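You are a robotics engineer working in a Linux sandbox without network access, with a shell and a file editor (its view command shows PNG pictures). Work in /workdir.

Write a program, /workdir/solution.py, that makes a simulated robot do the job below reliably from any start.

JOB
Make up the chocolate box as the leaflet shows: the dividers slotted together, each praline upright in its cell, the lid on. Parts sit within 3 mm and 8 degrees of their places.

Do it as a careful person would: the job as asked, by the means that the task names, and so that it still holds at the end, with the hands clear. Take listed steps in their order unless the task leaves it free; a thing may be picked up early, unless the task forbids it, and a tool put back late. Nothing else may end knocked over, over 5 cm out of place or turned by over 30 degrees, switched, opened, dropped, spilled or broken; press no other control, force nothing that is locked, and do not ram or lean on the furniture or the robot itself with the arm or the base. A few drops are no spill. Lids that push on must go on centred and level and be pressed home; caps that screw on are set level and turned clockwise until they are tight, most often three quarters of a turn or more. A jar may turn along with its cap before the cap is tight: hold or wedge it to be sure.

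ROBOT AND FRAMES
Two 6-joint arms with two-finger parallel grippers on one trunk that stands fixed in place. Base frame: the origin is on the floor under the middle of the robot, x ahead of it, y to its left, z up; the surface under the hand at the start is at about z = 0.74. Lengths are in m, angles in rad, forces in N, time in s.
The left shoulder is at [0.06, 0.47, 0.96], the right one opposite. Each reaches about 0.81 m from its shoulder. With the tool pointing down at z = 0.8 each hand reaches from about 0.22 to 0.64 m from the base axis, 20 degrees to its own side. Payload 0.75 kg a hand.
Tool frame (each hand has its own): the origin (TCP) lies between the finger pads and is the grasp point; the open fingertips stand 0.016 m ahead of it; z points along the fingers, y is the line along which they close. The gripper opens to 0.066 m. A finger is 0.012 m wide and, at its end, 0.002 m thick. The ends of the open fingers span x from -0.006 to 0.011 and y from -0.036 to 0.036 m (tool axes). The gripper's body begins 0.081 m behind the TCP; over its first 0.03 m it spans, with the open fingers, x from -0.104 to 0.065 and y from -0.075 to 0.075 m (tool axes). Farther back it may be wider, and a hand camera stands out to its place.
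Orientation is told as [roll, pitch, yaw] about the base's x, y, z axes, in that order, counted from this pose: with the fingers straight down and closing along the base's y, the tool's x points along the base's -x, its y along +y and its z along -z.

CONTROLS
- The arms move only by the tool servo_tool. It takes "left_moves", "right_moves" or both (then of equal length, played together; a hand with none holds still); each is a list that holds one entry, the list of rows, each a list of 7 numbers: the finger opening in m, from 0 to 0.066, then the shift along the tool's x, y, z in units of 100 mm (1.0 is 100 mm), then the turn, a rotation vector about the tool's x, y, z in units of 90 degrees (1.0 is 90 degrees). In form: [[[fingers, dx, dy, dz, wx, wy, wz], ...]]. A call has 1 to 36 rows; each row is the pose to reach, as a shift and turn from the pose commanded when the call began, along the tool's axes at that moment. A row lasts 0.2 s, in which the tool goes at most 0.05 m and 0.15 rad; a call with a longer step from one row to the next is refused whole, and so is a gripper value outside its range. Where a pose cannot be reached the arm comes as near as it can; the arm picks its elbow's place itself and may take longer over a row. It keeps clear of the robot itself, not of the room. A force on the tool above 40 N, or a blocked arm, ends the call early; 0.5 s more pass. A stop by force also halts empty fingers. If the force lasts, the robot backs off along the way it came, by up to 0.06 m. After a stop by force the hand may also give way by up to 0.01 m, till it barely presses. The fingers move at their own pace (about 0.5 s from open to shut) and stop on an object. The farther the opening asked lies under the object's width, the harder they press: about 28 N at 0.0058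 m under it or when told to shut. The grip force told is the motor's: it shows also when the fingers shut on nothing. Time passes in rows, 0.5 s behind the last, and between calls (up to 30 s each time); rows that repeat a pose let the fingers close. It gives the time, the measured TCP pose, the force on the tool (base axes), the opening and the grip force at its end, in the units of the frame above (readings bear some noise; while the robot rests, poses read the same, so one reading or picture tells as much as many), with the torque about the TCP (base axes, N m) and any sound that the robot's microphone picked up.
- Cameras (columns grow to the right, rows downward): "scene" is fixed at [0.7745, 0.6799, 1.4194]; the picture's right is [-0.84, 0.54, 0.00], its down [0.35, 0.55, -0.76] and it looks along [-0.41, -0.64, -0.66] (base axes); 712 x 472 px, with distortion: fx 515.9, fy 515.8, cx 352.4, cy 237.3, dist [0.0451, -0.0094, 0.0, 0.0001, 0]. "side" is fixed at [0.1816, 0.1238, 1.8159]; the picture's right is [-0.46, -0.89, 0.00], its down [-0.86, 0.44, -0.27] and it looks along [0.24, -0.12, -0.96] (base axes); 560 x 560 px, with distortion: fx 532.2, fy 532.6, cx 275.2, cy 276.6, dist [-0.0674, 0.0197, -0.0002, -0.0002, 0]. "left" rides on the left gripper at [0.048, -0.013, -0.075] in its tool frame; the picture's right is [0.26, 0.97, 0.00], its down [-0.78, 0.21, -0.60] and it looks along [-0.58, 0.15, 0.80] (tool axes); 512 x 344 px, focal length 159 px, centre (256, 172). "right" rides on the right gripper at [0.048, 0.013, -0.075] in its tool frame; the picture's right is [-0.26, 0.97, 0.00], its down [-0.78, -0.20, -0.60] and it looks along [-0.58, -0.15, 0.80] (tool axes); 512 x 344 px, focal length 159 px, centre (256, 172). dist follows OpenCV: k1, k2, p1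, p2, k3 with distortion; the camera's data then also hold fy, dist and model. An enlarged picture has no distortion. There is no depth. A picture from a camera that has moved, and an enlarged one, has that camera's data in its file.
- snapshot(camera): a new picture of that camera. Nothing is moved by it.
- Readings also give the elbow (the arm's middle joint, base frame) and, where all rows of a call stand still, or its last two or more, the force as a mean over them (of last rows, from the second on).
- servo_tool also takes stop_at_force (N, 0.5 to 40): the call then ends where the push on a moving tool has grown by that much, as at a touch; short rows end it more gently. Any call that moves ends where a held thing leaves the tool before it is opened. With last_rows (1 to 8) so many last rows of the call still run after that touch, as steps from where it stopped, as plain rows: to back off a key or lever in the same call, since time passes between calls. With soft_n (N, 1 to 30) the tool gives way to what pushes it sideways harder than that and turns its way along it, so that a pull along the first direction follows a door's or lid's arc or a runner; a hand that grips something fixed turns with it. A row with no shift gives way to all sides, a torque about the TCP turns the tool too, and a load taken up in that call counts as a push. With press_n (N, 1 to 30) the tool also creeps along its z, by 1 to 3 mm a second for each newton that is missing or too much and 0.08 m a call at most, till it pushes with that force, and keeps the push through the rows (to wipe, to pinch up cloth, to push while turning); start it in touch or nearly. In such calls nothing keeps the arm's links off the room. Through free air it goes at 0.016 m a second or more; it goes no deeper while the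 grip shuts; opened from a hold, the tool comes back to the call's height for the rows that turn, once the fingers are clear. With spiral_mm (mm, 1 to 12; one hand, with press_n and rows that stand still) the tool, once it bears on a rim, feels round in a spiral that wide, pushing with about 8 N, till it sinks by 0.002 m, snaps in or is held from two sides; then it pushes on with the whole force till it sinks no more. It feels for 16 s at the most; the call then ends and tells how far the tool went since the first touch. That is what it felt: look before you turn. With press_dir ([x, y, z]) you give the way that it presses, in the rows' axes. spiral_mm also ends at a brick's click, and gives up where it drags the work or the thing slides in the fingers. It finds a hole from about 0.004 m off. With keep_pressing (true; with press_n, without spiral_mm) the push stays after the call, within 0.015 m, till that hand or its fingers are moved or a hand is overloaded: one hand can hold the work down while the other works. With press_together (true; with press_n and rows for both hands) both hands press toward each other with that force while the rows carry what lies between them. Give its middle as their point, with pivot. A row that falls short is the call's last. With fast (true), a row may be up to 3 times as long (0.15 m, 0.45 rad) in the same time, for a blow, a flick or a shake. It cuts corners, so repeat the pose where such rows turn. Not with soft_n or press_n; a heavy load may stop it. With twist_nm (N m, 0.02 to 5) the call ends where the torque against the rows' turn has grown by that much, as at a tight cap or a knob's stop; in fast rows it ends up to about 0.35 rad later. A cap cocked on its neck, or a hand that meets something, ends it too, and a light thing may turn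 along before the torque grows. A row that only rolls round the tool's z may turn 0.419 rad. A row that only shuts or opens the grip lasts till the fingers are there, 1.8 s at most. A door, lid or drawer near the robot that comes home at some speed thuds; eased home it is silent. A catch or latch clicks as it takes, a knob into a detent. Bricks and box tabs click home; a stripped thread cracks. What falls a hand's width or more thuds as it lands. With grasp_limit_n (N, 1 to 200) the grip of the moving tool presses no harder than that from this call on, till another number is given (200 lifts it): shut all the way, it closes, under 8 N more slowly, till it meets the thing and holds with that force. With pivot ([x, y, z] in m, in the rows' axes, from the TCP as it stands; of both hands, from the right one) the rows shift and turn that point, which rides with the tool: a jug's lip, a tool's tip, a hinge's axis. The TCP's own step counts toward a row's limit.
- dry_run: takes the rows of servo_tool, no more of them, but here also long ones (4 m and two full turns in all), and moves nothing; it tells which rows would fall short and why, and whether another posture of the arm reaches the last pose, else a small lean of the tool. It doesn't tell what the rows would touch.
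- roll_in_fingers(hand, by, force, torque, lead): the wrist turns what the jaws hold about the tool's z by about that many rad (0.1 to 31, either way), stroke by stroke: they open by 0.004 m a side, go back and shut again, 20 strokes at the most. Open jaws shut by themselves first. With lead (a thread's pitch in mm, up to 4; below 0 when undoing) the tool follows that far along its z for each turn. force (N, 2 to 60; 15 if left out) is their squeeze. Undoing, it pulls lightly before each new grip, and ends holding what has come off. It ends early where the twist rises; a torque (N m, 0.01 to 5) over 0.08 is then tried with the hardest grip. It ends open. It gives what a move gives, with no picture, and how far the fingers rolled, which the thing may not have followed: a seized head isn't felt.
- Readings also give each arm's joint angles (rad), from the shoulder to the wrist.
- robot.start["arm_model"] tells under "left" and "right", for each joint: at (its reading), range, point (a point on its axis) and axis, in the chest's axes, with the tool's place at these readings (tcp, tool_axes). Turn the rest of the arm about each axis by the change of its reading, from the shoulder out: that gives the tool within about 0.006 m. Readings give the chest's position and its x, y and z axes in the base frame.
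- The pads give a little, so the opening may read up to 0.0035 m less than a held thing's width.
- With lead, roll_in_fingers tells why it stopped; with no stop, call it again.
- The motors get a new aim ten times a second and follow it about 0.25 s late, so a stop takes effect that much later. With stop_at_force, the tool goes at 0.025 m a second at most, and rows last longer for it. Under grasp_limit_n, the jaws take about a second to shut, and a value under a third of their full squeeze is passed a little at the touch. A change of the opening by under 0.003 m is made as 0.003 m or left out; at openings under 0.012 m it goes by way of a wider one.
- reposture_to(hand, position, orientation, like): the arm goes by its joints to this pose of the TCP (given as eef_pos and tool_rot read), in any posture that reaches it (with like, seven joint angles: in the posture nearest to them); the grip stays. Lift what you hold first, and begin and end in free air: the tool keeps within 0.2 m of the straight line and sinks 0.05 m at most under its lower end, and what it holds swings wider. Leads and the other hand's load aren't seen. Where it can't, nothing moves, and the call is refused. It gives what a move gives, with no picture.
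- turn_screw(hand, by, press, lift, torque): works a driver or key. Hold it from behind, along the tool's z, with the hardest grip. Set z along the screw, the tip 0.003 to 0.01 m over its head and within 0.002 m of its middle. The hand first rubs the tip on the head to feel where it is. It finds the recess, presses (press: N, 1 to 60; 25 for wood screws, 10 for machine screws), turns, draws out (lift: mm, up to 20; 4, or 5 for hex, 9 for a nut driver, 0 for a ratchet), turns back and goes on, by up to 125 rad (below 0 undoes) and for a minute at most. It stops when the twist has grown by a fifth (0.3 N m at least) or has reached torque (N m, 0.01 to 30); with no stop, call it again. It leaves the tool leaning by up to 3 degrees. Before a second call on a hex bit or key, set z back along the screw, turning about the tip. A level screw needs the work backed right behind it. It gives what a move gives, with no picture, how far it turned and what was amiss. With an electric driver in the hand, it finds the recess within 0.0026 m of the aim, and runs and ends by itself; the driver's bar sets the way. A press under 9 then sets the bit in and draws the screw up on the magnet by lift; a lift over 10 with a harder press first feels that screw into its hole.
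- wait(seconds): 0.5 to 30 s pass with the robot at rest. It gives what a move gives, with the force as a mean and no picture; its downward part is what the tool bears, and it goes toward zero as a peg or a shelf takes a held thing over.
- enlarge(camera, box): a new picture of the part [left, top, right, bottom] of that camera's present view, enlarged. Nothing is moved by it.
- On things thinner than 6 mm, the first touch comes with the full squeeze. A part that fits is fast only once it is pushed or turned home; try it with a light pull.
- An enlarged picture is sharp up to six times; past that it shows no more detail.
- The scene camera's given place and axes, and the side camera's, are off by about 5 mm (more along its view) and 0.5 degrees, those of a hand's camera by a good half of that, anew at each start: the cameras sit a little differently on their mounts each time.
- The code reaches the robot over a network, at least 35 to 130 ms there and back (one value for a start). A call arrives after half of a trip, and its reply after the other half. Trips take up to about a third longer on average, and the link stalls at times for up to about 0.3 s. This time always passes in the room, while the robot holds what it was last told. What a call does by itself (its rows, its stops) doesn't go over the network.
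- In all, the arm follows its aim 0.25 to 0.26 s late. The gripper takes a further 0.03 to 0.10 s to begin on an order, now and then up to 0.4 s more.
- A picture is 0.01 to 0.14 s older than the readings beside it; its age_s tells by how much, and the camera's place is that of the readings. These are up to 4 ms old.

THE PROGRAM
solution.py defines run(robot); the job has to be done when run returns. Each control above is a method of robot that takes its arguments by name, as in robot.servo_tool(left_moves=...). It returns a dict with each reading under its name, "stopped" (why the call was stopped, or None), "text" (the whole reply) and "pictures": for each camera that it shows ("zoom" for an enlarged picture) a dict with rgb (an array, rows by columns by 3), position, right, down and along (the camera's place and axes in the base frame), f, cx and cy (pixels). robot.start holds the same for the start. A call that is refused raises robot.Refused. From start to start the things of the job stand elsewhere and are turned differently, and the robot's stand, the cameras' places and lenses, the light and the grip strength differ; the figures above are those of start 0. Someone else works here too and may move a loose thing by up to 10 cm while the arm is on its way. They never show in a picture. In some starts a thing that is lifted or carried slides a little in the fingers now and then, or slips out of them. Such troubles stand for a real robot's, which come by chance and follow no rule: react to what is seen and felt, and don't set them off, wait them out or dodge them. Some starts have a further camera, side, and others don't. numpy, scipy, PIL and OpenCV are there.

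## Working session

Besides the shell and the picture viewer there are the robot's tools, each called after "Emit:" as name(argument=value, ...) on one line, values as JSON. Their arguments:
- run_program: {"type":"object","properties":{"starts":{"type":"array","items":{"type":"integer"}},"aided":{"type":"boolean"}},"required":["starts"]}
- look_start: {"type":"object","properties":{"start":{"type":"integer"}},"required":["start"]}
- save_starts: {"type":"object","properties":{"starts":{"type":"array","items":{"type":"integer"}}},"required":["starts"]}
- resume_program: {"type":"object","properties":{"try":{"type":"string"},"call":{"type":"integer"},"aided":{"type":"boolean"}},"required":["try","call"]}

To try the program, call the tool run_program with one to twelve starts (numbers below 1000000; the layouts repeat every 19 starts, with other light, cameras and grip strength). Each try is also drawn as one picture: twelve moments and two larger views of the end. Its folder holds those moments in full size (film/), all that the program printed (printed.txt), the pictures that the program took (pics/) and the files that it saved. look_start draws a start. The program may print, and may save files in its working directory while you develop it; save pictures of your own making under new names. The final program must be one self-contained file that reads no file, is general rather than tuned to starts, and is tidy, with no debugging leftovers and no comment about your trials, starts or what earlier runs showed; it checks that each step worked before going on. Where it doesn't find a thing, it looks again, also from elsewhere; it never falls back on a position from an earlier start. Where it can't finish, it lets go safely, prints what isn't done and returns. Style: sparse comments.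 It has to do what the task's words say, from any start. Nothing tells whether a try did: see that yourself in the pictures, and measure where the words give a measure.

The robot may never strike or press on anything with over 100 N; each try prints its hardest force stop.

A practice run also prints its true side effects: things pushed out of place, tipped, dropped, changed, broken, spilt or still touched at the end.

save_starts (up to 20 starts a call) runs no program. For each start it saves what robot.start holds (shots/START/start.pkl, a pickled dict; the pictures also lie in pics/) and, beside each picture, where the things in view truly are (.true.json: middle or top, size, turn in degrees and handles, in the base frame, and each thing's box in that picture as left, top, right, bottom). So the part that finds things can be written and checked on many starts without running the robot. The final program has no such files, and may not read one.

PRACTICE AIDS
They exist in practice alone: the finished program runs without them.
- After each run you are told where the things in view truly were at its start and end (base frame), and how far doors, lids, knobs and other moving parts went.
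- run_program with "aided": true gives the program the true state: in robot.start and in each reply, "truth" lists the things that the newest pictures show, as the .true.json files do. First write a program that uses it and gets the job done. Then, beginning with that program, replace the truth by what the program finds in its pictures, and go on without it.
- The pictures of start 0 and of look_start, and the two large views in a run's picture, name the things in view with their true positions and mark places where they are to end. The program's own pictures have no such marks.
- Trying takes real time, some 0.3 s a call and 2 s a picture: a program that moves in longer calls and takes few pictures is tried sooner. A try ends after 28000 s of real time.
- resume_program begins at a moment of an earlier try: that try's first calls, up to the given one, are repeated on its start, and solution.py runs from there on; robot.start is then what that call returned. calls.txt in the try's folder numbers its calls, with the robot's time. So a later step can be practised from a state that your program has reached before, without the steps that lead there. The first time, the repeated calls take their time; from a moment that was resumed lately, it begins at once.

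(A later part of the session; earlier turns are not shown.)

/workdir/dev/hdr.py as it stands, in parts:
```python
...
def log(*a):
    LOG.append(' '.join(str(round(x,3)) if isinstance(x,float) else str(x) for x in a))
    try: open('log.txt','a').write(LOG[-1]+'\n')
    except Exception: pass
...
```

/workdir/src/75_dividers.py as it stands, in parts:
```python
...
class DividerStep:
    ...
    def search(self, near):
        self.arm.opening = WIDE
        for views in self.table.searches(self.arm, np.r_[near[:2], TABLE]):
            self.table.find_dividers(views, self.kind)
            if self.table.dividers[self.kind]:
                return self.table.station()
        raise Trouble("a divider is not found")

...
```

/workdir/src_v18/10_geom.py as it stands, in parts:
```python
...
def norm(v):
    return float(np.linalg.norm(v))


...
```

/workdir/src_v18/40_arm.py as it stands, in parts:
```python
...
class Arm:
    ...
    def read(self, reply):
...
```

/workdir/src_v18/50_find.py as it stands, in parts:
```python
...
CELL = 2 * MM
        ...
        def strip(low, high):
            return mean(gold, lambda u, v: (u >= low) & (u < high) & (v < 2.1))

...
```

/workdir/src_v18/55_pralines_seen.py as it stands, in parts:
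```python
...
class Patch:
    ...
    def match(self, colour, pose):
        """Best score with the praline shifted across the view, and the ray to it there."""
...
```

Emit:
run_program(starts=[301,302,303,304,305,306,307,308,309,310], aided=true)

```text
start 301: the program ran to its end; ended at 828 s after 773 calls; force stops 0; side effects: none; picture: runs/061_start301/film.png
truly, at the start (base frame, m): chocolate box middle [0.522, 0.086, 0.755], turned 147.0 degrees; long divider middle [0.55, 0.314, 0.756], turned -99.0 degrees; short divider middle [0.494, 0.404, 0.756], turned -99.0 degrees; short divider middle [0.475, 0.285, 0.756], turned -99.0 degrees; short divider middle [0.409, 0.285, 0.756], turned -99.0 degrees; red praline middle [0.496, -0.109, 0.756], turned -31.0 degrees; gold praline middle [0.403, -0.293, 0.756], turned 30.0 degrees; blue praline middle [0.426, -0.34, 0.757], turned -130.0 degrees; white praline middle [0.308, -0.102, 0.756], turned -29.0 degrees; blue praline middle [0.448, -0.207, 0.757], turned 30.0 degrees; white praline middle [0.52, -0.225, 0.756], turned -176.0 degrees; gold praline middle [0.528, -0.271, 0.756], turned 79.0 degrees; red praline middle [0.574, -0.297, 0.756], turned 78.0 degrees; chocolate box lid middle [0.382, 0.475, 0.765], turned -135.0 degrees; chocolate box parts board middle [0.455, -0.225, 0.743], turned -87.0 degrees; chocolate box parts board middle [0.44, 0.351, 0.746], turned -99.0 degrees
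truly, at the end (base frame, m): chocolate box middle [0.315, 0.026, 0.755], turned 90.0 degrees; long divider middle [0.315, 0.026, 0.753], turned -90.0 degrees; short divider middle [0.315, 0.026, 0.753], turned 1.0 degrees; short divider middle [0.315, -0.014, 0.753], turned -179.0 degrees; short divider middle [0.315, 0.066, 0.753], turned -179.0 degrees; red praline middle [0.296, -0.035, 0.753], turned -30.0 degrees; gold praline middle [0.337, 0.046, 0.753], turned 50.0 degrees; blue praline middle [0.334, 0.006, 0.754], turned -101.0 degrees; white praline middle [0.335, -0.034, 0.753], turned -45.0 degrees; blue praline middle [0.294, 0.086, 0.754], turned 106.0 degrees; white praline middle [0.295, 0.046, 0.753], turned -175.0 degrees; gold praline middle [0.295, 0.005, 0.753], turned 92.0 degrees; red praline middle [0.334, 0.087, 0.753], turned 123.0 degrees; chocolate box lid middle [0.315, 0.026, 0.776], turned -90.0 degrees; chocolate box parts board middle [0.437, 0.352, 0.746], turned -99.0 degrees; chocolate box parts board middle [0.455, -0.225, 0.743], turned -87.0 degrees
The chocolate box is made up.

start 302: the program ran to its end; ended at 914 s after 817 calls; force stops 0; side effects: none; picture: runs/061_start302/film.png
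truly, at the start (base frame, m): chocolate box middle [0.468, 0.045, 0.755], turned -76.0 degrees; long divider middle [0.515, 0.274, 0.756], turned -90.0 degrees; short divider middle [0.444, 0.354, 0.756], turned -90.0 degrees; short divider middle [0.445, 0.234, 0.756], turned -90.0 degrees; short divider middle [0.381, 0.223, 0.756], turned -90.0 degrees; red praline middle [0.391, -0.405, 0.756], turned -91.0 degrees; gold praline middle [0.355, -0.149, 0.756], turned 134.0 degrees; blue praline middle [0.391, -0.323, 0.757], turned 24.0 degrees; white praline middle [0.269, -0.178, 0.756], turned -49.0 degrees; blue praline middle [0.501, -0.304, 0.757], turned -111.0 degrees; white praline middle [0.466, -0.378, 0.756], turned -84.0 degrees; gold praline middle [0.522, -0.177, 0.756], turned -111.0 degrees; red praline middle [0.454, -0.214, 0.756], turned -31.0 degrees; chocolate box lid middle [0.373, 0.399, 0.765], turned 83.0 degrees; chocolate box parts board middle [0.396, -0.278, 0.743], turned -93.0 degrees; chocolate box parts board middle [0.4, 0.293, 0.746], turned -90.0 degrees
truly, at the end (base frame, m): chocolate box middle [0.299, 0.027, 0.755], turned -67.0 degrees; long divider middle [0.3, 0.027, 0.753], turned -67.0 degrees; short divider middle [0.284, 0.063, 0.753], turned 23.0 degrees; short divider middle [0.315, -0.011, 0.753], turned 23.0 degrees; short divider middle [0.299, 0.027, 0.753], turned 23.0 degrees; red praline middle [0.295, 0.089, 0.753], turned -22.0 degrees; gold praline middle [0.311, 0.054, 0.753], turned 157.0 degrees; blue praline middle [0.326, 0.015, 0.754], turned 62.0 degrees; white praline middle [0.341, -0.022, 0.753], turned -40.0 degrees; blue praline middle [0.259, 0.073, 0.754], turned -14.0 degrees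; white praline middle [0.274, 0.037, 0.753], turned -32.0 degrees; gold praline middle [0.288, 0.0, 0.753], turned -117.0 degrees; red praline middle [0.305, -0.037, 0.753], turned 6.0 degrees; chocolate box lid middle [0.299, 0.027, 0.776], turned -67.0 degrees; chocolate box parts board middle [0.399, 0.293, 0.746], turned -90.0 degrees; chocolate box parts board middle [0.396, -0.278, 0.743], turned -93.0 degrees
The chocolate box is made up.

start 303: the program ran to its end; ended at 1007 s after 937 calls; force stops 0; side effects: none; picture: runs/061_start303/film.png
truly, at the start (base frame, m): chocolate box middle [0.489, 0.162, 0.755], turned 78.0 degrees; long divider middle [0.556, 0.43, 0.756], turned -89.0 degrees; short divider middle [0.485, 0.509, 0.756], turned -89.0 degrees; short divider middle [0.487, 0.389, 0.756], turned -89.0 degrees; short divider middle [0.422, 0.378, 0.756], turned -89.0 degrees; red praline middle [0.383, -0.045, 0.756], turned 37.0 degrees; gold praline middle [0.434, -0.232, 0.756], turned 74.0 degrees; blue praline middle [0.53, -0.025, 0.757], turned 117.0 degrees; white praline middle [0.469, -0.029, 0.756], turned -58.0 degrees; blue praline middle [0.322, 0.029, 0.75], turned -91.0 degrees; white praline middle [0.333, -0.275, 0.756], turned 135.0 degrees; gold praline middle [0.557, -0.154, 0.756], turned -17.0 degrees; red praline middle [0.443, 0.01, 0.75], turned 117.0 degrees; chocolate box lid middle [0.34, 0.374, 0.765], turned -101.0 degrees; chocolate box parts board middle [0.423, -0.144, 0.743], turned -91.0 degrees; chocolate box parts board middle [0.441, 0.448, 0.746], turned -89.0 degrees
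truly, at the end (base frame, m): chocolate box middle [0.366, 0.079, 0.755], turned 149.0 degrees; long divider middle [0.365, 0.079, 0.753], turned -31.0 degrees; short divider middle [0.4, 0.058, 0.753], turned -120.0 degrees; short divider middle [0.365, 0.079, 0.753], turned 59.0 degrees; short divider middle [0.331, 0.099, 0.753], turned 59.0 degrees; red praline middle [0.323, 0.127, 0.753], turned 51.0 degrees; gold praline middle [0.358, 0.107, 0.753], turned 104.0 degrees; blue praline middle [0.392, 0.086, 0.754], turned 133.0 degrees; white praline middle [0.338, 0.072, 0.753], turned -45.0 degrees; blue praline middle [0.303, 0.092, 0.754], turned 46.0 degrees; white praline middle [0.427, 0.067, 0.753], turned 165.0 degrees; gold praline middle [0.372, 0.051, 0.753], turned 12.0 degrees; red praline middle [0.406, 0.031, 0.753], turned 57.0 degrees; chocolate box lid middle [0.365, 0.078, 0.776], turned -31.0 degrees; chocolate box parts board middle [0.435, 0.448, 0.746], turned -89.0 degrees; chocolate box parts board middle [0.423, -0.144, 0.743], turned -91.0 degrees
The chocolate box is made up.

start 304: the program ran to its end; ended at 1008 s after 949 calls; force stops 0; side effects: none; picture: runs/061_start304/film.png
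truly, at the start (base frame, m): chocolate box middle [0.457, 0.015, 0.755], turned -112.0 degrees; long divider middle [0.558, 0.287, 0.756], turned -102.0 degrees; short divider middle [0.507, 0.38, 0.756], turned -102.0 degrees; short divider middle [0.482, 0.263, 0.756], turned -102.0 degrees; short divider middle [0.416, 0.267, 0.756], turned -102.0 degrees; red praline middle [0.374, -0.179, 0.756], turned -118.0 degrees; gold praline middle [0.29, -0.151, 0.753], turned -178.0 degrees; blue praline middle [0.31, -0.217, 0.757], turned -153.0 degrees; white praline middle [0.507, -0.338, 0.756], turned 77.0 degrees; blue praline middle [0.583, -0.221, 0.757], turned -34.0 degrees; white praline middle [0.521, -0.279, 0.756], turned 93.0 degrees; gold praline middle [0.326, -0.328, 0.756], turned 179.0 degrees; red praline middle [0.418, -0.289, 0.756], turned 136.0 degrees; chocolate box lid middle [0.354, 0.351, 0.765], turned -102.0 degrees; chocolate box parts board middle [0.456, -0.265, 0.743], turned -77.0 degrees; chocolate box parts board middle [0.45, 0.331, 0.746], turned -102.0 degrees
truly, at the end (base frame, m): chocolate box middle [0.314, 0.027, 0.755], turned -89.0 degrees; long divider middle [0.315, 0.028, 0.753], turned -89.0 degrees; short divider middle [0.315, 0.028, 0.753], turned 1.0 degrees; short divider middle [0.316, -0.012, 0.753], turned -179.0 degrees; short divider middle [0.314, 0.068, 0.753], turned -179.0 degrees; red praline middle [0.296, -0.033, 0.753], turned -121.0 degrees; gold praline middle [0.296, 0.007, 0.753], turned 127.0 degrees; blue praline middle [0.334, 0.008, 0.754], turned -153.0 degrees; white praline middle [0.336, -0.032, 0.753], turned 109.0 degrees; blue praline middle [0.296, 0.086, 0.754], turned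 42.0 degrees; white praline middle [0.296, 0.047, 0.753], turned 97.0 degrees; gold praline middle [0.333, 0.048, 0.753], turned -174.0 degrees; red praline middle [0.334, 0.088, 0.753], turned 166.0 degrees; chocolate box lid middle [0.314, 0.028, 0.776], turned -89.0 degrees; chocolate box parts board middle [0.447, 0.332, 0.746], turned -102.0 degrees; chocolate box parts board middle [0.456, -0.265, 0.743], turned -77.0 degrees
Backing off: stopped in row 7 (right hand): the held thing left the tool.
Backing off: stopped in row 5 (right hand): the held thing left the tool.
The chocolate box is made up.

start 305: the program ran to its end; ended at 1017 s after 952 calls; force stops 0; side effects: none; picture: runs/061_start305/film.png
truly, at the start (base frame, m): chocolate box middle [0.522, 0.037, 0.755], turned 97.0 degrees; long divider middle [0.62, 0.272, 0.756], turned -90.0 degrees; short divider middle [0.55, 0.352, 0.756], turned -90.0 degrees; short divider middle [0.551, 0.232, 0.756], turned -90.0 degrees; short divider middle [0.486, 0.222, 0.756], turned -90.0 degrees; red praline middle [0.489, -0.145, 0.75], turned 105.0 degrees; gold praline middle [0.549, -0.206, 0.756], turned -149.0 degrees; blue praline middle [0.435, -0.294, 0.757], turned 80.0 degrees; white praline middle [0.358, -0.25, 0.756], turned 101.0 degrees; blue praline middle [0.5, -0.248, 0.757], turned 15.0 degrees; white praline middle [0.557, -0.425, 0.756], turned 144.0 degrees; gold praline middle [0.415, -0.351, 0.756], turned 154.0 degrees; red praline middle [0.41, -0.233, 0.756], turned 51.0 degrees; chocolate box lid middle [0.424, 0.406, 0.765], turned -96.0 degrees; chocolate box parts board middle [0.507, -0.302, 0.743], turned -89.0 degrees; chocolate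 box parts board middle [0.505, 0.292, 0.746], turned -90.0 degrees
truly, at the end (base frame, m): chocolate box middle [0.368, 0.042, 0.755], turned 90.0 degrees; long divider middle [0.368, 0.041, 0.753], turned -90.0 degrees; short divider middle [0.368, 0.001, 0.753], turned -180.0 degrees; short divider middle [0.368, 0.081, 0.753], turned 180.0 degrees; short divider middle [0.368, 0.041, 0.753], turned 180.0 degrees; red praline middle [0.349, -0.019, 0.753], turned 105.0 degrees; gold praline middle [0.349, 0.021, 0.753], turned -149.0 degrees; blue praline middle [0.388, 0.021, 0.754], turned 94.0 degrees; white praline middle [0.388, -0.019, 0.753], turned 116.0 degrees; blue praline middle [0.349, 0.1, 0.754], turned 93.0 degrees; white praline middle [0.349, 0.061, 0.753], turned -111.0 degrees; gold praline middle [0.39, 0.06, 0.753], turned -165.0 degrees; red praline middle [0.389, 0.1, 0.753], turned 65.0 degrees; chocolate box lid middle [0.368, 0.042, 0.776], turned -90.0 degrees; chocolate box parts board middle [0.507, -0.302, 0.743], turned -89.0 degrees; chocolate box parts board middle [0.508, 0.292, 0.746], turned -90.0 degrees
The chocolate box is made up.

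start 306: the program ran to its end; ended at 1015 s after 893 calls; force stops 0; side effects: none; picture: runs/061_start306/film.png
truly, at the start (base frame, m): chocolate box middle [0.465, 0.044, 0.755], turned -91.0 degrees; long divider middle [0.55, 0.292, 0.756], turned -90.0 degrees; short divider middle [0.48, 0.373, 0.756], turned -90.0 degrees; short divider middle [0.479, 0.253, 0.756], turned -90.0 degrees; short divider middle [0.414, 0.243, 0.756], turned -90.0 degrees; red praline middle [0.318, -0.335, 0.756], turned 123.0 degrees; gold praline middle [0.449, -0.388, 0.753], turned -113.0 degrees; blue praline middle [0.52, -0.281, 0.757], turned -40.0 degrees; white praline middle [0.332, -0.274, 0.756], turned 103.0 degrees; blue praline middle [0.396, -0.355, 0.757], turned -33.0 degrees; white praline middle [0.313, -0.232, 0.756], turned -174.0 degrees; gold praline middle [0.435, -0.196, 0.756], turned -34.0 degrees; red praline middle [0.586, -0.277, 0.756], turned 94.0 degrees; chocolate box lid middle [0.312, 0.249, 0.764], turned 93.0 degrees; chocolate box parts board middle [0.448, -0.24, 0.743], turned -90.0 degrees; chocolate box parts board middle [0.435, 0.313, 0.746], turned -90.0 degrees
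truly, at the end (base frame, m): chocolate box middle [0.318, 0.028, 0.755], turned -90.0 degrees; long divider middle [0.318, 0.027, 0.753], turned -90.0 degrees; short divider middle [0.319, 0.027, 0.753], turned -179.0 degrees; short divider middle [0.318, 0.067, 0.753], turned -179.0 degrees; short divider middle [0.319, -0.013, 0.753], turned -179.0 degrees; red praline middle [0.338, 0.087, 0.753], turned -172.0 degrees; gold praline middle [0.299, 0.008, 0.753], turned -152.0 degrees; blue praline middle [0.299, 0.086, 0.754], turned 34.0 degrees; white praline middle [0.338, -0.032, 0.753], turned 118.0 degrees; blue praline middle [0.336, 0.008, 0.754], turned -3.0 degrees; white praline middle [0.298, 0.047, 0.753], turned 171.0 degrees; gold praline middle [0.339, 0.048, 0.753], turned -23.0 degrees; red praline middle [0.299, -0.034, 0.753], turned 154.0 degrees; chocolate box lid middle [0.318, 0.028, 0.776], turned -90.0 degrees; chocolate box parts board middle [0.438, 0.313, 0.746], turned -90.0 degrees; chocolate box parts board middle [0.448, -0.24, 0.743], turned -90.0 degrees
The chocolate box is made up.

start 307: the program ran to its end; ended at 1099 s after 998 calls; force stops 0; side effects: none; picture: runs/061_start307/film.png
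truly, at the start (base frame, m): chocolate box middle [0.515, 0.122, 0.755], turned 157.0 degrees; long divider middle [0.574, 0.383, 0.756], turned -86.0 degrees; short divider middle [0.498, 0.457, 0.756], turned -86.0 degrees; short divider middle [0.507, 0.338, 0.756], turned -86.0 degrees; short divider middle [0.443, 0.323, 0.756], turned -86.0 degrees; red praline middle [0.27, -0.236, 0.751], turned 93.0 degrees; gold praline middle [0.491, -0.261, 0.756], turned 99.0 degrees; blue praline middle [0.329, -0.06, 0.757], turned -133.0 degrees; white praline middle [0.466, -0.023, 0.75], turned -46.0 degrees; blue praline middle [0.56, -0.239, 0.757], turned 115.0 degrees; white praline middle [0.394, -0.108, 0.756], turned 106.0 degrees; gold praline middle [0.41, -0.236, 0.756], turned -143.0 degrees; red praline middle [0.367, -0.323, 0.756], turned 58.0 degrees; chocolate box lid middle [0.36, 0.387, 0.765], turned -86.0 degrees; chocolate box parts board middle [0.451, -0.198, 0.743], turned -95.0 degrees; chocolate box parts board middle [0.458, 0.394, 0.746], turned -86.0 degrees
truly, at the end (base frame, m): chocolate box middle [0.37, 0.055, 0.755], turned 149.0 degrees; long divider middle [0.37, 0.055, 0.753], turned -31.0 degrees; short divider middle [0.37, 0.055, 0.754], turned 58.0 degrees; short divider middle [0.404, 0.034, 0.754], turned 59.0 degrees; short divider middle [0.335, 0.075, 0.754], turned 58.0 degrees; red praline middle [0.41, 0.007, 0.753], turned 133.0 degrees; gold praline middle [0.376, 0.028, 0.753], turned 129.0 degrees; blue praline middle [0.395, 0.063, 0.754], turned -134.0 degrees; white praline middle [0.341, 0.048, 0.753], turned 14.0 degrees; blue praline middle [0.309, 0.069, 0.754], turned 176.0 degrees; white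 praline middle [0.432, 0.041, 0.753], turned 106.0 degrees; gold praline middle [0.362, 0.084, 0.753], turned -112.0 degrees; red praline middle [0.327, 0.102, 0.753], turned 89.0 degrees; chocolate box lid middle [0.369, 0.055, 0.776], turned -31.0 degrees; chocolate box parts board middle [0.461, 0.395, 0.746], turned -86.0 degrees; chocolate box parts board middle [0.451, -0.198, 0.743], turned -95.0 degrees
The chocolate box is made up.

start 308: the program ran to its end; ended at 1046 s after 1050 calls; force stops 0; side effects: none; picture: runs/061_start308/film.png
truly, at the start (base frame, m): chocolate box middle [0.498, 0.15, 0.755], turned 138.0 degrees; long divider middle [0.539, 0.391, 0.756], turned -93.0 degrees; short divider middle [0.473, 0.474, 0.756], turned -93.0 degrees; short divider middle [0.467, 0.354, 0.756], turned -93.0 degrees; short divider middle [0.402, 0.348, 0.756], turned -93.0 degrees; red praline middle [0.33, -0.011, 0.756], turned 171.0 degrees; gold praline middle [0.404, -0.213, 0.756], turned -50.0 degrees; blue praline middle [0.594, -0.226, 0.757], turned 154.0 degrees; white praline middle [0.414, -0.277, 0.756], turned -54.0 degrees; blue praline middle [0.459, -0.21, 0.757], turned -151.0 degrees; white praline middle [0.39, -0.005, 0.756], turned 64.0 degrees; gold praline middle [0.595, -0.165, 0.756], turned 29.0 degrees; red praline middle [0.544, -0.14, 0.756], turned 108.0 degrees; chocolate box lid middle [0.363, 0.488, 0.765], turned -29.0 degrees; chocolate box parts board middle [0.459, -0.148, 0.743], turned -97.0 degrees; chocolate box parts board middle [0.425, 0.417, 0.746], turned -93.0 degrees
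truly, at the end (base frame, m): chocolate box middle [0.394, 0.064, 0.755], turned 153.0 degrees; long divider middle [0.394, 0.064, 0.754], turned -28.0 degrees; short divider middle [0.394, 0.064, 0.753], turned -119.0 degrees; short divider middle [0.358, 0.083, 0.753], turned 62.0 degrees; short divider middle [0.429, 0.046, 0.753], turned 62.0 degrees; red praline middle [0.351, 0.11, 0.753], turned -172.0 degrees; gold praline middle [0.386, 0.092, 0.753], turned -46.0 degrees; blue praline middle [0.332, 0.076, 0.754], turned -157.0 degrees; white praline middle [0.457, 0.054, 0.753], turned -22.0 degrees; blue praline middle [0.422, 0.072, 0.754], turned -133.0 degrees; white praline middle [0.368, 0.058, 0.753], turned 68.0 degrees; gold praline middle [0.403, 0.038, 0.753], turned 63.0 degrees; red praline middle [0.438, 0.02, 0.753], turned 126.0 degrees; chocolate box lid middle [0.394, 0.064, 0.776], turned -28.0 degrees; chocolate box parts board middle [0.421, 0.417, 0.746], turned -93.0 degrees; chocolate box parts board middle [0.459, -0.153, 0.743], turned -97.0 degrees
The chocolate box is made up.

start 309: the program ran to its end; ended at 972 s after 849 calls; force stops 0; side effects: none; picture: runs/061_start309/film.png
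truly, at the start (base frame, m): chocolate box middle [0.491, 0.096, 0.755], turned -26.0 degrees; long divider middle [0.571, 0.342, 0.756], turned -87.0 degrees; short divider middle [0.497, 0.417, 0.756], turned -87.0 degrees; short divider middle [0.504, 0.298, 0.756], turned -87.0 degrees; short divider middle [0.44, 0.284, 0.756], turned -87.0 degrees; red praline middle [0.36, -0.317, 0.756], turned -16.0 degrees; gold praline middle [0.561, -0.235, 0.756], turned -120.0 degrees; blue praline middle [0.465, -0.129, 0.757], turned 67.0 degrees; white praline middle [0.597, -0.032, 0.75], turned 165.0 degrees; blue praline middle [0.448, -0.336, 0.757], turned 11.0 degrees; white praline middle [0.573, -0.172, 0.756], turned 21.0 degrees; gold praline middle [0.467, -0.278, 0.756], turned -116.0 degrees; red praline middle [0.3, -0.324, 0.756], turned -123.0 degrees; chocolate box lid middle [0.374, 0.418, 0.765], turned -174.0 degrees; chocolate box parts board middle [0.443, -0.208, 0.743], turned -91.0 degrees; chocolate box parts board middle [0.455, 0.355, 0.746], turned -87.0 degrees
truly, at the end (base frame, m): chocolate box middle [0.317, 0.017, 0.755], turned -90.0 degrees; long divider middle [0.317, 0.017, 0.753], turned -90.0 degrees; short divider middle [0.317, 0.017, 0.753], turned -179.0 degrees; short divider middle [0.318, -0.023, 0.753], turned -179.0 degrees; short divider middle [0.317, 0.057, 0.753], turned -179.0 degrees; red praline middle [0.298, -0.043, 0.753], turned 0.0 degrees; gold praline middle [0.298, -0.003, 0.753], turned -104.0 degrees; blue praline middle [0.298, 0.077, 0.754], turned 128.0 degrees; white praline middle [0.298, 0.038, 0.753], turned 106.0 degrees; blue praline middle [0.338, -0.002, 0.754], turned 41.0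 degrees; white praline middle [0.339, -0.043, 0.753], turned 51.0 degrees; gold praline middle [0.339, 0.038, 0.753], turned -102.0 degrees; red praline middle [0.338, 0.078, 0.753], turned -63.0 degrees; chocolate box lid middle [0.317, 0.018, 0.776], turned -89.0 degrees; chocolate box parts board middle [0.454, 0.355, 0.746], turned -87.0 degrees; chocolate box parts board middle [0.443, -0.208, 0.743], turned -91.0 degrees
The chocolate box is made up.

start 310: the program ran to its end; ended at 1086 s after 1020 calls; force stops 0; side effects: none; picture: runs/061_start310/film.png
truly, at the start (base frame, m): chocolate box middle [0.502, 0.14, 0.755], turned -114.0 degrees; long divider middle [0.613, 0.37, 0.756], turned -90.0 degrees; short divider middle [0.543, 0.45, 0.756], turned -90.0 degrees; short divider middle [0.543, 0.33, 0.756], turned -90.0 degrees; short divider middle [0.478, 0.32, 0.756], turned -90.0 degrees; red praline middle [0.537, -0.17, 0.756], turned 89.0 degrees; gold praline middle [0.356, -0.039, 0.753], turned -109.0 degrees; blue praline middle [0.339, -0.269, 0.755], turned 108.0 degrees; white praline middle [0.6, -0.213, 0.756], turned -158.0 degrees; blue praline middle [0.362, -0.186, 0.757], turned -68.0 degrees; white praline middle [0.46, -0.158, 0.756], turned -105.0 degrees; gold praline middle [0.659, -0.154, 0.753], turned 170.0 degrees; red praline middle [0.483, -0.337, 0.754], turned -6.0 degrees; chocolate box lid middle [0.399, 0.379, 0.765], turned 91.0 degrees; chocolate box parts board middle [0.498, -0.19, 0.743], turned -90.0 degrees; chocolate box parts board middle [0.498, 0.39, 0.746], turned -90.0 degrees
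truly, at the end (base frame, m): chocolate box middle [0.413, 0.067, 0.755], turned -30.0 degrees; long divider middle [0.413, 0.066, 0.753], turned -30.0 degrees; short divider middle [0.413, 0.066, 0.753], turned 60.0 degrees; short divider middle [0.448, 0.046, 0.753], turned 60.0 degrees; short divider middle [0.379, 0.086, 0.753], turned 60.0 degrees; red praline middle [0.372, 0.115, 0.753], turned 134.0 degrees; gold praline middle [0.406, 0.094, 0.753], turned -152.0 degrees; blue praline middle [0.352, 0.079, 0.754], turned -177.0 degrees; white praline middle [0.386, 0.06, 0.753], turned -127.0 degrees; blue praline middle [0.44, 0.074, 0.754], turned -38.0 degrees; white praline middle [0.474, 0.054, 0.753], turned -105.0 degrees; gold praline middle [0.421, 0.039, 0.753], turned -137.0 degrees; red praline middle [0.454, 0.019, 0.753], turned -47.0 degrees; chocolate box lid middle [0.412, 0.067, 0.776], turned -30.0 degrees; chocolate box parts board middle [0.499, 0.39, 0.746], turned -90.0 degrees; chocolate box parts board middle [0.498, -0.19, 0.743], turned -90.0 degrees
The chocolate box is made up.
```

```bash
cd /workdir && cat > dev/q2.py <<'E'
import re,glob,sys,numpy as np
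np.set_printoptions(precision=1,suppress=True,linewidth=200)
fl=lambda s:[float(x) for x in s.replace(',',' ').split()]
W=lambda l:np.array(fl(re.match(r"  watch \d+ <\[([^\]]*)\]",l)[1]))
S={};D={}
for f in sorted(glob.glob(f'runs/{sys.argv[1]}_start*/log.txt')):
    L=open(f).read().splitlines(); print(f.split('/')[1],'nudges',sum('NUDGE' in l for l in L)); prev=None
    for i,l in enumerate(L):
        if l.startswith('TRY'):
            al=l.split()[1]; d=[x for x in L[i:] if x.startswith('  descent')][0]; j=i+L[i:].index(d)
            z=fl(re.search(r"<\[([^\]]*)\]",d)[1]); sq=any(x.startswith('  squared') for x in L[j:j+3])
            b=[W(x) for x in L[:i] if x.startswith('  watch')][-2:]; a=[W(x) for x in L[i:] if x.startswith('  watch')][:2]
            mv=np.linalg.norm((a[1]-b[1])[:2]); S.setdefault(al,[]).append((sq,mv,z[2]))
            print('  ',al,l.split()[2],'descent',z,'SQ' if sq else 'blocked','moved %.1f'%mv,[x.strip()[:40] for x in L[j:j+3] if 'trim' in x or 'squared' in x])
        if l.startswith('TRIAL'):
            c=np.array([fl(re.match(r" CELL \d \d+ \d+ \[[^\]]*\] \[([^\]]*)\]",x)[1])[:2] for x in L[i:] if x.startswith(' CELL')][:8])
            if prev is not None: D.setdefault(l.split()[1],[]).extend(np.linalg.norm(c-prev,axis=1)); print('     pralines shifted',np.linalg.norm(c-prev,axis=1))
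            prev=c
for al,v in S.items():
    v=np.array(v); print(al,len(v),'gripped',v[:,0].sum(),'box moved',np.percentile(v[:,1],[50,90,100]),'pralines',np.percentile(D[al],[50,90,100]))
E
python3 dev/q2.py 061
```

```text
061_start301 nudges 0
   12 0 descent [0.6, 0.3, 1.0] SQ moved 0.1 ['trim 0 True [0.5 0.3 1.  0. ] [0.5 0.3 1', 'squared 77 0.001 <[0.5 0.2 1.2] [-0.1 -0']
   12 1 descent [-0.3, -0.3, 0.0] SQ moved 0.2 ['trim 0 True [-0.4 -0.2  0.  -0. ] [-0.4 ', 'squared 77 0.001 <[-0.3 -0.8  0.5] [-0. ']
   12 2 descent [-0.4, -0.7, -0.1] SQ moved 0.1 ['trim 0 True [-0.8  0.1 -0.1 -0. ] [-0.8 ', 'squared 77 0.001 <[ 0.1 -0.3  0.4] [-0.1']
     pralines shifted [0.2 1.  0.6 1.5 0.3 0.  0.5 0.1]
   13.5 0 descent [0.7, 0.7, 1.1] SQ moved 0.1 ['trim 8 True [-0.1 -0.9 -0.9 -0.1] [-0.9 ', 'squared 77 0.001 <[-0.5  0.3 -1.1] [-0.3']
   13.5 1 descent [0.3, 0.4, 0.7] SQ moved 0.4 ['trim 0 True [0.5 0.  0.7 0.1] [0.5 0.  0', 'squared 77 0.001 <[0.4 0.6 0.8] [-0.2 -0']
   13.5 2 descent [-0.2, 0.2, 0.8] SQ moved 0.1 ['trim 0 True [ 0.1 -0.3  0.8  0.1] [ 0.1 ', 'squared 77 0.001 <[-0.3  0.3  0.9] [-0.3']
     pralines shifted [0.8 1.2 0.7 0.1 0.1 0.1 0.6 0.2]
   10 0 descent [-1.6, -0.3, -4.6] blocked moved 0.3 []
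   10 1 descent [-1.7, -1.1, -4.5] blocked moved 0.3 []
   10 2 descent [-1.1, -0.9, -4.1] blocked moved 0.1 []
     pralines shifted [0.1 0.1 0.4 0.1 0.3 0.1 0.4 0.2]
061_start302 nudges 0
   12 0 descent [1.1, -1.3, -0.0] SQ moved 0.1 ['trim 5 True [-0.2 -0.4 -0.2  0. ] [-1.3 ', 'squared 77 0.001 <[ 0.1 -0.1  0.3] [-0.5']
   12 1 descent [-0.7, -0.6, -0.0] SQ moved 0.2 ['trim 4 True [-0.  -0.4 -0.  -0.1] [-1.2 ', 'squared 77 0.001 <[ 0.4 -0.3 -0.4] [ 0. ']
   12 2 descent [-0.1, -1.3, -3.1] blocked moved 0.3 []
     pralines shifted [0.1 2.4 0.9 0.1 1.  0.  0.1 0.1]
   13.5 0 descent [-0.4, 0.4, 1.0] SQ moved 0.3 ['trim 1 True [ 0.1 -0.5  0.1  0. ] [ 0.1 ', 'squared 77 0.001 <[-0.8 -0.5 -0.7] [ 0.2']
   13.5 1 descent [-0.2, -0.4, -1.0] SQ moved 0.0 ['trim 1 True [-0.3 -0.2 -0.6 -0.1] [-0.5 ', 'squared 77 0.001 <[-0.3 -0.3 -0.5] [ 0.1']
   13.5 2 descent [0.3, -0.7, -2.9] SQ moved 1.1 ['trim 10 False [-2.5  0.1 -2.8 -0.1] [-2.', 'squared 77 0.001 <[ 0.1 -2.1 -2.2] [-0.8']
     pralines shifted [0.2 1.7 0.8 0.  0.1 0.1 0.2 0.1]
   10 0 descent [0.1, -0.3, 1.1] SQ moved 0.1 ['trim 2 True [-0.8 -0.3  0.1  0.4] [-0.8 ', 'squared 77 0.001 <[ 0.  -0.2 -0.4] [-0.4']
   10 1 descent [0.2, -1.9, -4.1] blocked moved 0.8 []
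   10 2 descent [-0.2, 0.2, 1.0] SQ moved 0.0 ['trim 1 True [ 0.2  0.   0.5 -0.1] [ 0.2 ', 'squared 77 0.001 <[-0.1 -1.  -0.7] [ 0.3']
     pralines shifted [0.2 0.1 0.2 0.1 0.1 0.  0.1 0.1]
061_start303 nudges 1
   12 0 descent [-0.7, -0.5, 0.0] SQ moved 0.4 ['trim 1 True [0.1 0.5 0.2 0.1] [0.1 0.5 0', 'squared 77 0.001 <[-0.4 -0.   0.3] [-0.4']
   12 1 descent [-0.2, 1.1, -1.2] SQ moved 2.5 ['trim 10 False [-1.8 -0.1 -0.3  0.2] [-2.', 'squared 77 0.001 <[-0.6  2.8 -1.5] [0.2 ']
   12 2 descent [-0.3, 0.2, -0.4] SQ moved 0.1 ['trim 0 True [-0.4  0.1 -0.4 -0.1] [-0.4 ', 'squared 77 0.001 <[-0.2  0.1 -0.1] [-0.3']
     pralines shifted [1.1 1.2 1.3 1.  1.7 1.2 2.8 0.3]
   13.5 0 descent [-0.4, 1.4, -2.3] SQ moved 2.8 ['trim 10 False [-2.3 -0.3 -2.5  0.1] [-2.', 'squared 77 0.001 <[-0.6  2.7 -2.1] [1.1 ']
   13.5 1 descent [0.2, 0.2, -0.2] SQ moved 0.2 ['trim 0 True [-0.2 -0.3 -0.2 -0. ] [-0.2 ', 'squared 77 0.001 <[ 0.7 -0.5  1.7] [ 0.1']
   13.5 2 descent [-0.7, 0.1, 0.8] SQ moved 0.1 ['trim 0 True [-0.4  0.5  0.8  0.1] [-0.4 ', 'squared 77 0.001 <[-0.7 -0.   1.2] [-0.1']
     pralines shifted [0.7 0.6 0.6 0.7 1.2 0.5 1.9 0.1]
   10 0 descent [-0.2, -0.5, -0.6] SQ moved 0.2 ['trim 0 True [ 0.3  0.4 -0.6  0.3] [ 0.3 ', 'squared 77 0.001 <[-0.1 -0.6 -0.1] [ 0. ']
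   10 1 descent [-1.1, -1.0, 0.4] SQ moved 0.1 ['trim 4 True [-0.2  0.3 -0.2 -0. ] [-0.2 ', 'squared 77 0.001 <[-1.5  0.8 -2.9] [-0.4']
   10 2 descent [-0.8, -0.1, 0.7] SQ moved 0.1 ['trim 1 True [-0.1  0.3  0.6  0.3] [-0.2 ', 'squared 77 0.001 <[-0.6  0.1  0.5] [-0.1']
     pralines shifted [0.  0.2 0.3 0.1 0.6 0.1 0.2 0.1]
061_start304 nudges 2
   12 0 descent [0.7, 1.8, 1.4] SQ moved 0.4 ['trim 4 True [-0.5  0.6 -0.2 -0.5] [-1.2 ', 'squared 77 0.001 <[ 0.2 -0.3  0.1] [-0.5']
   12 1 descent [-0.5, 1.0, 0.5] SQ moved 0.1 ['trim 6 True [ 0.3 -0.2  0.7 -0.3] [-1.1 ', 'squared 77 0.001 <[-0.2  0.4  0.3] [ 0.6']
   12 2 descent [0.9, 0.2, 1.0] SQ moved 0.0 ['trim 4 True [-0.3 -0.1  0.4 -0. ] [-1.2 ', 'squared 77 0.001 <[-0.2  0.1  0.4] [ 0.4']
     pralines shifted [0.1 0.7 0.2 0.1 0.3 0.  0.1 0.2]
   13.5 0 descent [0.2, -0.1, -1.2] SQ moved 0.4 ['trim 1 True [ 0.4  0.2 -0.1  0.1] [ 0.  ', 'squared 77 0.001 <[0.4 0.3 0. ] [-0.1  0']
   13.5 1 descent [-0.8, -0.2, -0.1] SQ moved 0.2 ['trim 0 True [-0.6 -0.5 -0.1 -0.2] [-0.6 ', 'squared 77 0.001 <[-1.  -0.   0.4] [ 0.2']
   13.5 2 descent [1.8, 1.3, 1.6] SQ moved 0.0 ['trim 6 True [ 0.3  0.6  0.2 -0.3] [-1.  ', 'squared 77 0.001 <[1.3 0.3 0.2] [ 0.3  0']
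     pralines shifted [0.1 1.1 0.2 0.1 0.2 0.1 0.2 0.1]
   10 0 descent [-2.3, -2.1, -4.2] blocked moved 0.1 []
   10 1 descent [-1.2, -1.0, -4.2] blocked moved 0.2 []
   10 2 descent [-1.5, -0.0, -3.8] blocked moved 0.0 []
     pralines shifted [0.1 0.1 0.5 0.  0.1 0.1 0.  0.1]
061_start305 nudges 0
   12 0 descent [0.4, 0.6, -1.3] SQ moved 0.1 ['trim 2 True [-0.6 -0.4  0.   0.1] [-0.6 ', 'squared 77 0.001 <[-1.  -0.7 -0. ] [ 0.5']
   12 1 descent [0.4, 1.1, 0.3] SQ moved 0.2 ['trim 4 True [-0.7 -0.4  0.3 -0.4] [-0.7 ', 'squared 77 0.001 <[-0.4 -0.1  0.2] [ 0.1']
   12 2 descent [-0.1, -1.0, 0.4] SQ moved 0.1 ['trim 0 True [-0.8  0.5  0.4 -0. ] [-0.8 ', 'squared 77 0.001 <[-0.2 -0.8  0.7] [-0.3']
     pralines shifted [1.5 0.7 0.6 0.1 0.2 0.  0.2 0.1]
   13.5 0 descent [0.6, -0.1, -0.7] SQ moved 0.1 ['trim 0 True [ 0.3  0.5 -0.7 -0.1] [ 0.3 ', 'squared 77 0.001 <[ 0.8  0.1 -0.2] [ 0.2']
   13.5 1 descent [0.9, 1.9, 0.6] SQ moved 0.6 ['trim 1 True [ 0.5  0.1  0.1 -0.2] [ 0.5 ', 'squared 77 0.001 <[-0.1  0.4  1. ] [ 0.2']
   13.5 2 descent [1.4, -0.2, 0.1] SQ moved 0.4 ['trim 5 True [ 0.1  0.6 -0.1 -0.2] [ 0.1 ', 'squared 77 0.001 <[-0.1 -0.4 -0.6] [ 0. ']
     pralines shifted [0.4 0.5 0.4 0.5 0.4 0.3 0.6 0.4]
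   10 0 descent [0.1, -1.6, -1.2] SQ moved 0.0 ['trim 3 True [0.4 0.4 0.5 0.3] [-1.3  0.4', 'squared 77 0.001 <[-0.1 -0.7  0.3] [-0.1']
   10 1 descent [0.1, -1.0, 0.3] SQ moved 0.1 ['trim 7 True [ 0.   0.1 -1.1 -0.1] [-1.7 ', 'squared 77 0.001 <[ 0.1 -0.  -0.8] [ 0.1']
   10 2 descent [0.7, -1.8, -0.5] SQ moved 0.1 ['trim 5 True [-0.7 -0.3 -0.3  0.3] [-1.1 ', 'squared 77 0.001 <[-0.7 -0.3 -0.3] [-0.5']
     pralines shifted [0.4 0.2 0.1 0.1 0.1 0.1 0.1 0.1]
061_start306 nudges 1
   12 0 descent [0.1, -0.2, 0.3] SQ moved 0.5 ['trim 0 True [-0.2  0.2  0.3 -0.1] [-0.2 ', 'squared 77 0.001 <[0.1 0.1 0.6] [-0.1 -0']
   12 1 descent [0.5, 0.6, 0.4] SQ moved 0.4 ['trim 0 True [0.8 0.1 0.4 0.2] [0.8 0.1 0', 'squared 77 0.001 <[ 0.1 -0.2  0.9] [ 0.1']
   12 2 descent [0.3, -0.2, 1.2] SQ moved 0.1 ['trim 7 True [ 0.7  0.5 -0.6  0. ] [-1.2 ', 'squared 77 0.001 <[ 0.6  0.2 -0.7] [-0.3']
     pralines shifted [0.3 1.2 1.2 0.1 0.  0.1 0.2 0.1]
   13.5 0 descent [0.0, -0.3, -0.7] SQ moved 0.0 ['trim 0 True [-0.3  0.1 -0.7  0.1] [-0.3 ', 'squared 77 0.001 <[0.6 0.7 1.6] [-0.1  0']
   13.5 1 descent [-0.4, -0.5, -0.1] SQ moved 0.1 ['trim 0 True [-0.6 -0.2 -0.1 -0.1] [-0.6 ', 'squared 77 0.001 <[-0.4 -0.1  0.7] [-0. ']
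   13.5 2 descent [-0.2, -1.4, -2.6] SQ moved 0.9 ['trim 10 False [-2.5  0.3 -2.2  0. ] [-2.', 'squared 77 0.001 <[-0.9 -2.5 -2. ] [-0.7']
     pralines shifted [0.4 1.3 1.3 0.5 0.9 0.  0.2 0.1]
   10 0 descent [0.3, -0.8, 0.9] SQ moved 0.2 ['trim 1 True [ 0.8  0.4  0.9 -0.1] [-0.6 ', 'squared 77 0.001 <[0.2 0.5 0.5] [-0.1  0']
   10 1 descent [-1.2, -0.2, 0.2] SQ moved 0.0 ['trim 3 True [-0.2  0.6  0.1 -0.2] [-0.7 ', 'squared 77 0.001 <[ 1.1  0.1 -0.3] [-0.4']
   10 2 descent [-1.7, 1.4, -3.5] blocked moved 0.7 []
     pralines shifted [0.5 0.3 1.  0.2 0.9 0.  0.2 0.1]
061_start307 nudges 3
   12 0 descent [-1.4, 0.1, -4.5] blocked moved 0.4 []
   12 1 descent [-0.7, -0.5, 1.1] SQ moved 1.7 ['trim 2 True [-0.5  0.5 -0.7  0.1] [-0.5 ', 'squared 77 0.001 <[-1.   1.7 -2.6] [-0.7']
   12 2 descent [-0.5, -1.1, -0.5] SQ moved 1.7 ['trim 4 True [-0.6 -0.2  0.5 -0. ] [-0.6 ', 'squared 77 0.001 <[-0.4  1.   0. ] [ 0. ']
     pralines shifted [1.8 1.4 0.7 1.5 1.4 1.1 1.1 1.8]
   13.5 0 descent [-0.1, 1.3, -3.6] blocked moved 0.3 []
   13.5 1 descent [0.6, -0.9, 2.0] SQ moved 0.1 ['trim 3 True [ 0.7  0.2  0.  -0.1] [-1.5 ', 'squared 77 0.001 <[-0.1 -0.4  0.1] [ 0.9']
   13.5 2 descent [0.3, 0.6, -0.1] SQ moved 0.7 ['trim 1 True [-0.3 -0.3  0.2  0.3] [-0.4 ', 'squared 77 0.001 <[0.8 0.7 0. ] [-0.3  0']
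     pralines shifted [0.2 0.2 0.3 0.2 0.3 0.4 0.5 0.5]
   10 0 descent [-2.4, 0.0, -5.0] blocked moved 0.1 []
   10 1 descent [-1.9, 1.0, -4.6] blocked moved 0.3 []
   10 2 descent [-1.5, 0.4, -4.8] blocked moved 0.1 []
     pralines shifted [0.5 0.1 0.9 0.1 0.1 0.1 0.1 0.1]
061_start308 nudges 5
   12 0 descent [0.4, 0.1, -0.0] SQ moved 0.2 ['trim 0 True [-0.  -0.5 -0.  -0.1] [-0.  ', 'squared 77 0.001 <[0.5 0.1 0.4] [-0.3  0']
   12 1 descent [0.1, 1.3, -1.1] SQ moved 0.4 ['trim 3 True [-0.5 -0.5  0.8 -0.1] [-1.3 ', 'squared 77 0.001 <[-0.1  0.3  0.7] [-0. ']
   12 2 descent [-0.4, -0.9, -0.0] SQ moved 0.2 ['trim 2 True [-0.3  0.6 -0.4  0. ] [-0.3 ', 'squared 77 0.001 <[-0.8  0.2 -0.6] [ 0.1']
     pralines shifted [0.1 0.1 0.6 0.1 0.1 1.9 1.6 0.1]
   13.5 0 descent [-0.5, 1.3, -3.4] blocked moved 0.2 []
   13.5 1 descent [-0.8, 0.7, -1.7] SQ moved 0.8 ['trim 1 True [-0.3  0.5 -0.5 -0.3] [-1.1 ', 'squared 77 0.001 <[-0.4 -0.6 -0.4] [-0. ']
   13.5 2 descent [0.6, 0.3, 0.5] SQ moved 0.0 ['trim 1 True [-0.7 -0.4  0.4 -0. ] [-0.7 ', 'squared 77 0.001 <[0.  0.7 0.3] [ 0. -0.']
     pralines shifted [0.3 0.2 0.  0.2 0.7 1.4 2.1 0.1]
   10 0 descent [-1.3, 1.8, -5.6] blocked moved 2.7 []
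   10 1 descent [-2.4, 0.8, -4.5] blocked moved 0.2 []
   10 2 descent [-0.7, 0.6, -5.2] blocked moved 1.6 []
     pralines shifted [0.2 0.2 0.6 0.1 0.4 0.1 1.1 0.1]
061_start309 nudges 0
   12 0 descent [-0.1, 0.4, 1.6] SQ moved 0.2 ['trim 6 True [ 0.5 -0.4 -0.  -0. ] [-0.9 ', 'squared 77 0.001 <[-0.3  0.8  0.7] [-0.3']
   12 1 descent [-1.2, 0.3, -4.0] blocked moved 0.7 []
   12 2 descent [-0.1, -1.2, 0.8] SQ moved 0.4 ['trim 1 True [-0.1  0.   0.9  0. ] [-1.1 ', 'squared 77 0.001 <[-0.2 -0.2  0.8] [-0.2']
     pralines shifted [0.  1.  0.2 0.1 0.1 0.  0.1 0.1]
   13.5 0 descent [0.0, -0.9, -0.1] SQ moved 1.7 ['trim 0 True [-0.8  0.5 -0.1 -0.1] [-0.8 ', 'squared 77 0.001 <[ 0.7 -0.9  0.6] [-0.1']
   13.5 1 descent [0.6, 0.2, -0.4] SQ moved 0.0 ['trim 0 True [ 0.5  0.4 -0.4  0.1] [ 0.5 ', 'squared 77 0.001 <[0.6 0.4 0.5] [ 0.2 -0']
   13.5 2 descent [-1.2, -1.5, -3.1] blocked moved 0.9 []
     pralines shifted [0.8 1.3 1.1 0.8 0.8 0.8 0.8 0.8]
   10 0 descent [-2.4, -0.6, -4.5] blocked moved 0.2 []
   10 1 descent [-2.9, -2.0, -4.2] blocked moved 1.6 []
   10 2 descent [-0.8, 0.0, -4.3] blocked moved 0.1 []
     pralines shifted [0.1 0.2 0.1 0.1 0.3 0.1 0.  0.1]
061_start310 nudges 2
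   12 0 descent [0.2, 2.1, -4.4] blocked moved 0.2 []
   12 1 descent [-2.3, 1.1, -1.0] SQ moved 0.2 ['trim 9 True [-0.8  0.5  0.3 -0.2] [-1.8 ', 'squared 77 0.001 <[-0.8  0.   0.1] [-0.1']
   12 2 descent [-0.5, -0.6, -1.1] SQ moved 0.4 ['trim 3 True [-0.1  0.5  0.3  0. ] [-0.1 ', 'squared 77 0.001 <[-0.7  0.1  0.2] [0.1 ']
     pralines shifted [0.3 0.5 0.8 0.2 1.1 0.3 1.5 0.2]
   13.5 0 descent [1.2, -1.0, 2.3] SQ moved 0.2 ['trim 6 True [-0.2 -0.  -0.7 -0. ] [-2.9 ', 'squared 77 0.001 <[-0.2  0.3 -0.6] [ 0.1']
   13.5 1 descent [-0.2, -0.2, -0.9] SQ moved 0.2 ['trim 0 True [ 0.1  0.2 -0.9  0.3] [ 0.1 ', 'squared 77 0.001 <[-0.8 -0.  -1.1] [-0. ']
   13.5 2 descent [-0.4, 1.0, 0.5] SQ moved 0.8 ['trim 1 True [ 0.1 -0.1 -0.2  0.3] [-1.1 ', 'squared 77 0.001 <[-0.2  0.7 -0.4] [0.3 ']
     pralines shifted [0.2 0.1 0.  0.  0.8 0.5 4.2 0.2]
   10 0 descent [-0.8, 1.0, -4.1] blocked moved 0.1 []
   10 1 descent [-1.9, 1.4, -3.7] blocked moved 0.1 []
   10 2 descent [-2.2, 0.8, -3.7] blocked moved 0.4 []
     pralines shifted [0.3 0.1 0.2 0.  0.6 0.  0.1 0.1]
12 30 gripped 26.0 box moved [0.2 0.8 2.5] pralines [0.3 1.5 2.8]
13.5 30 gripped 27.0 box moved [0.2 1.  2.8] pralines [0.4 1.2 4.2]
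10 30 gripped 10.0 box moved [0.1 0.9 2.7] pralines [0.1 0.5 1.1]
```

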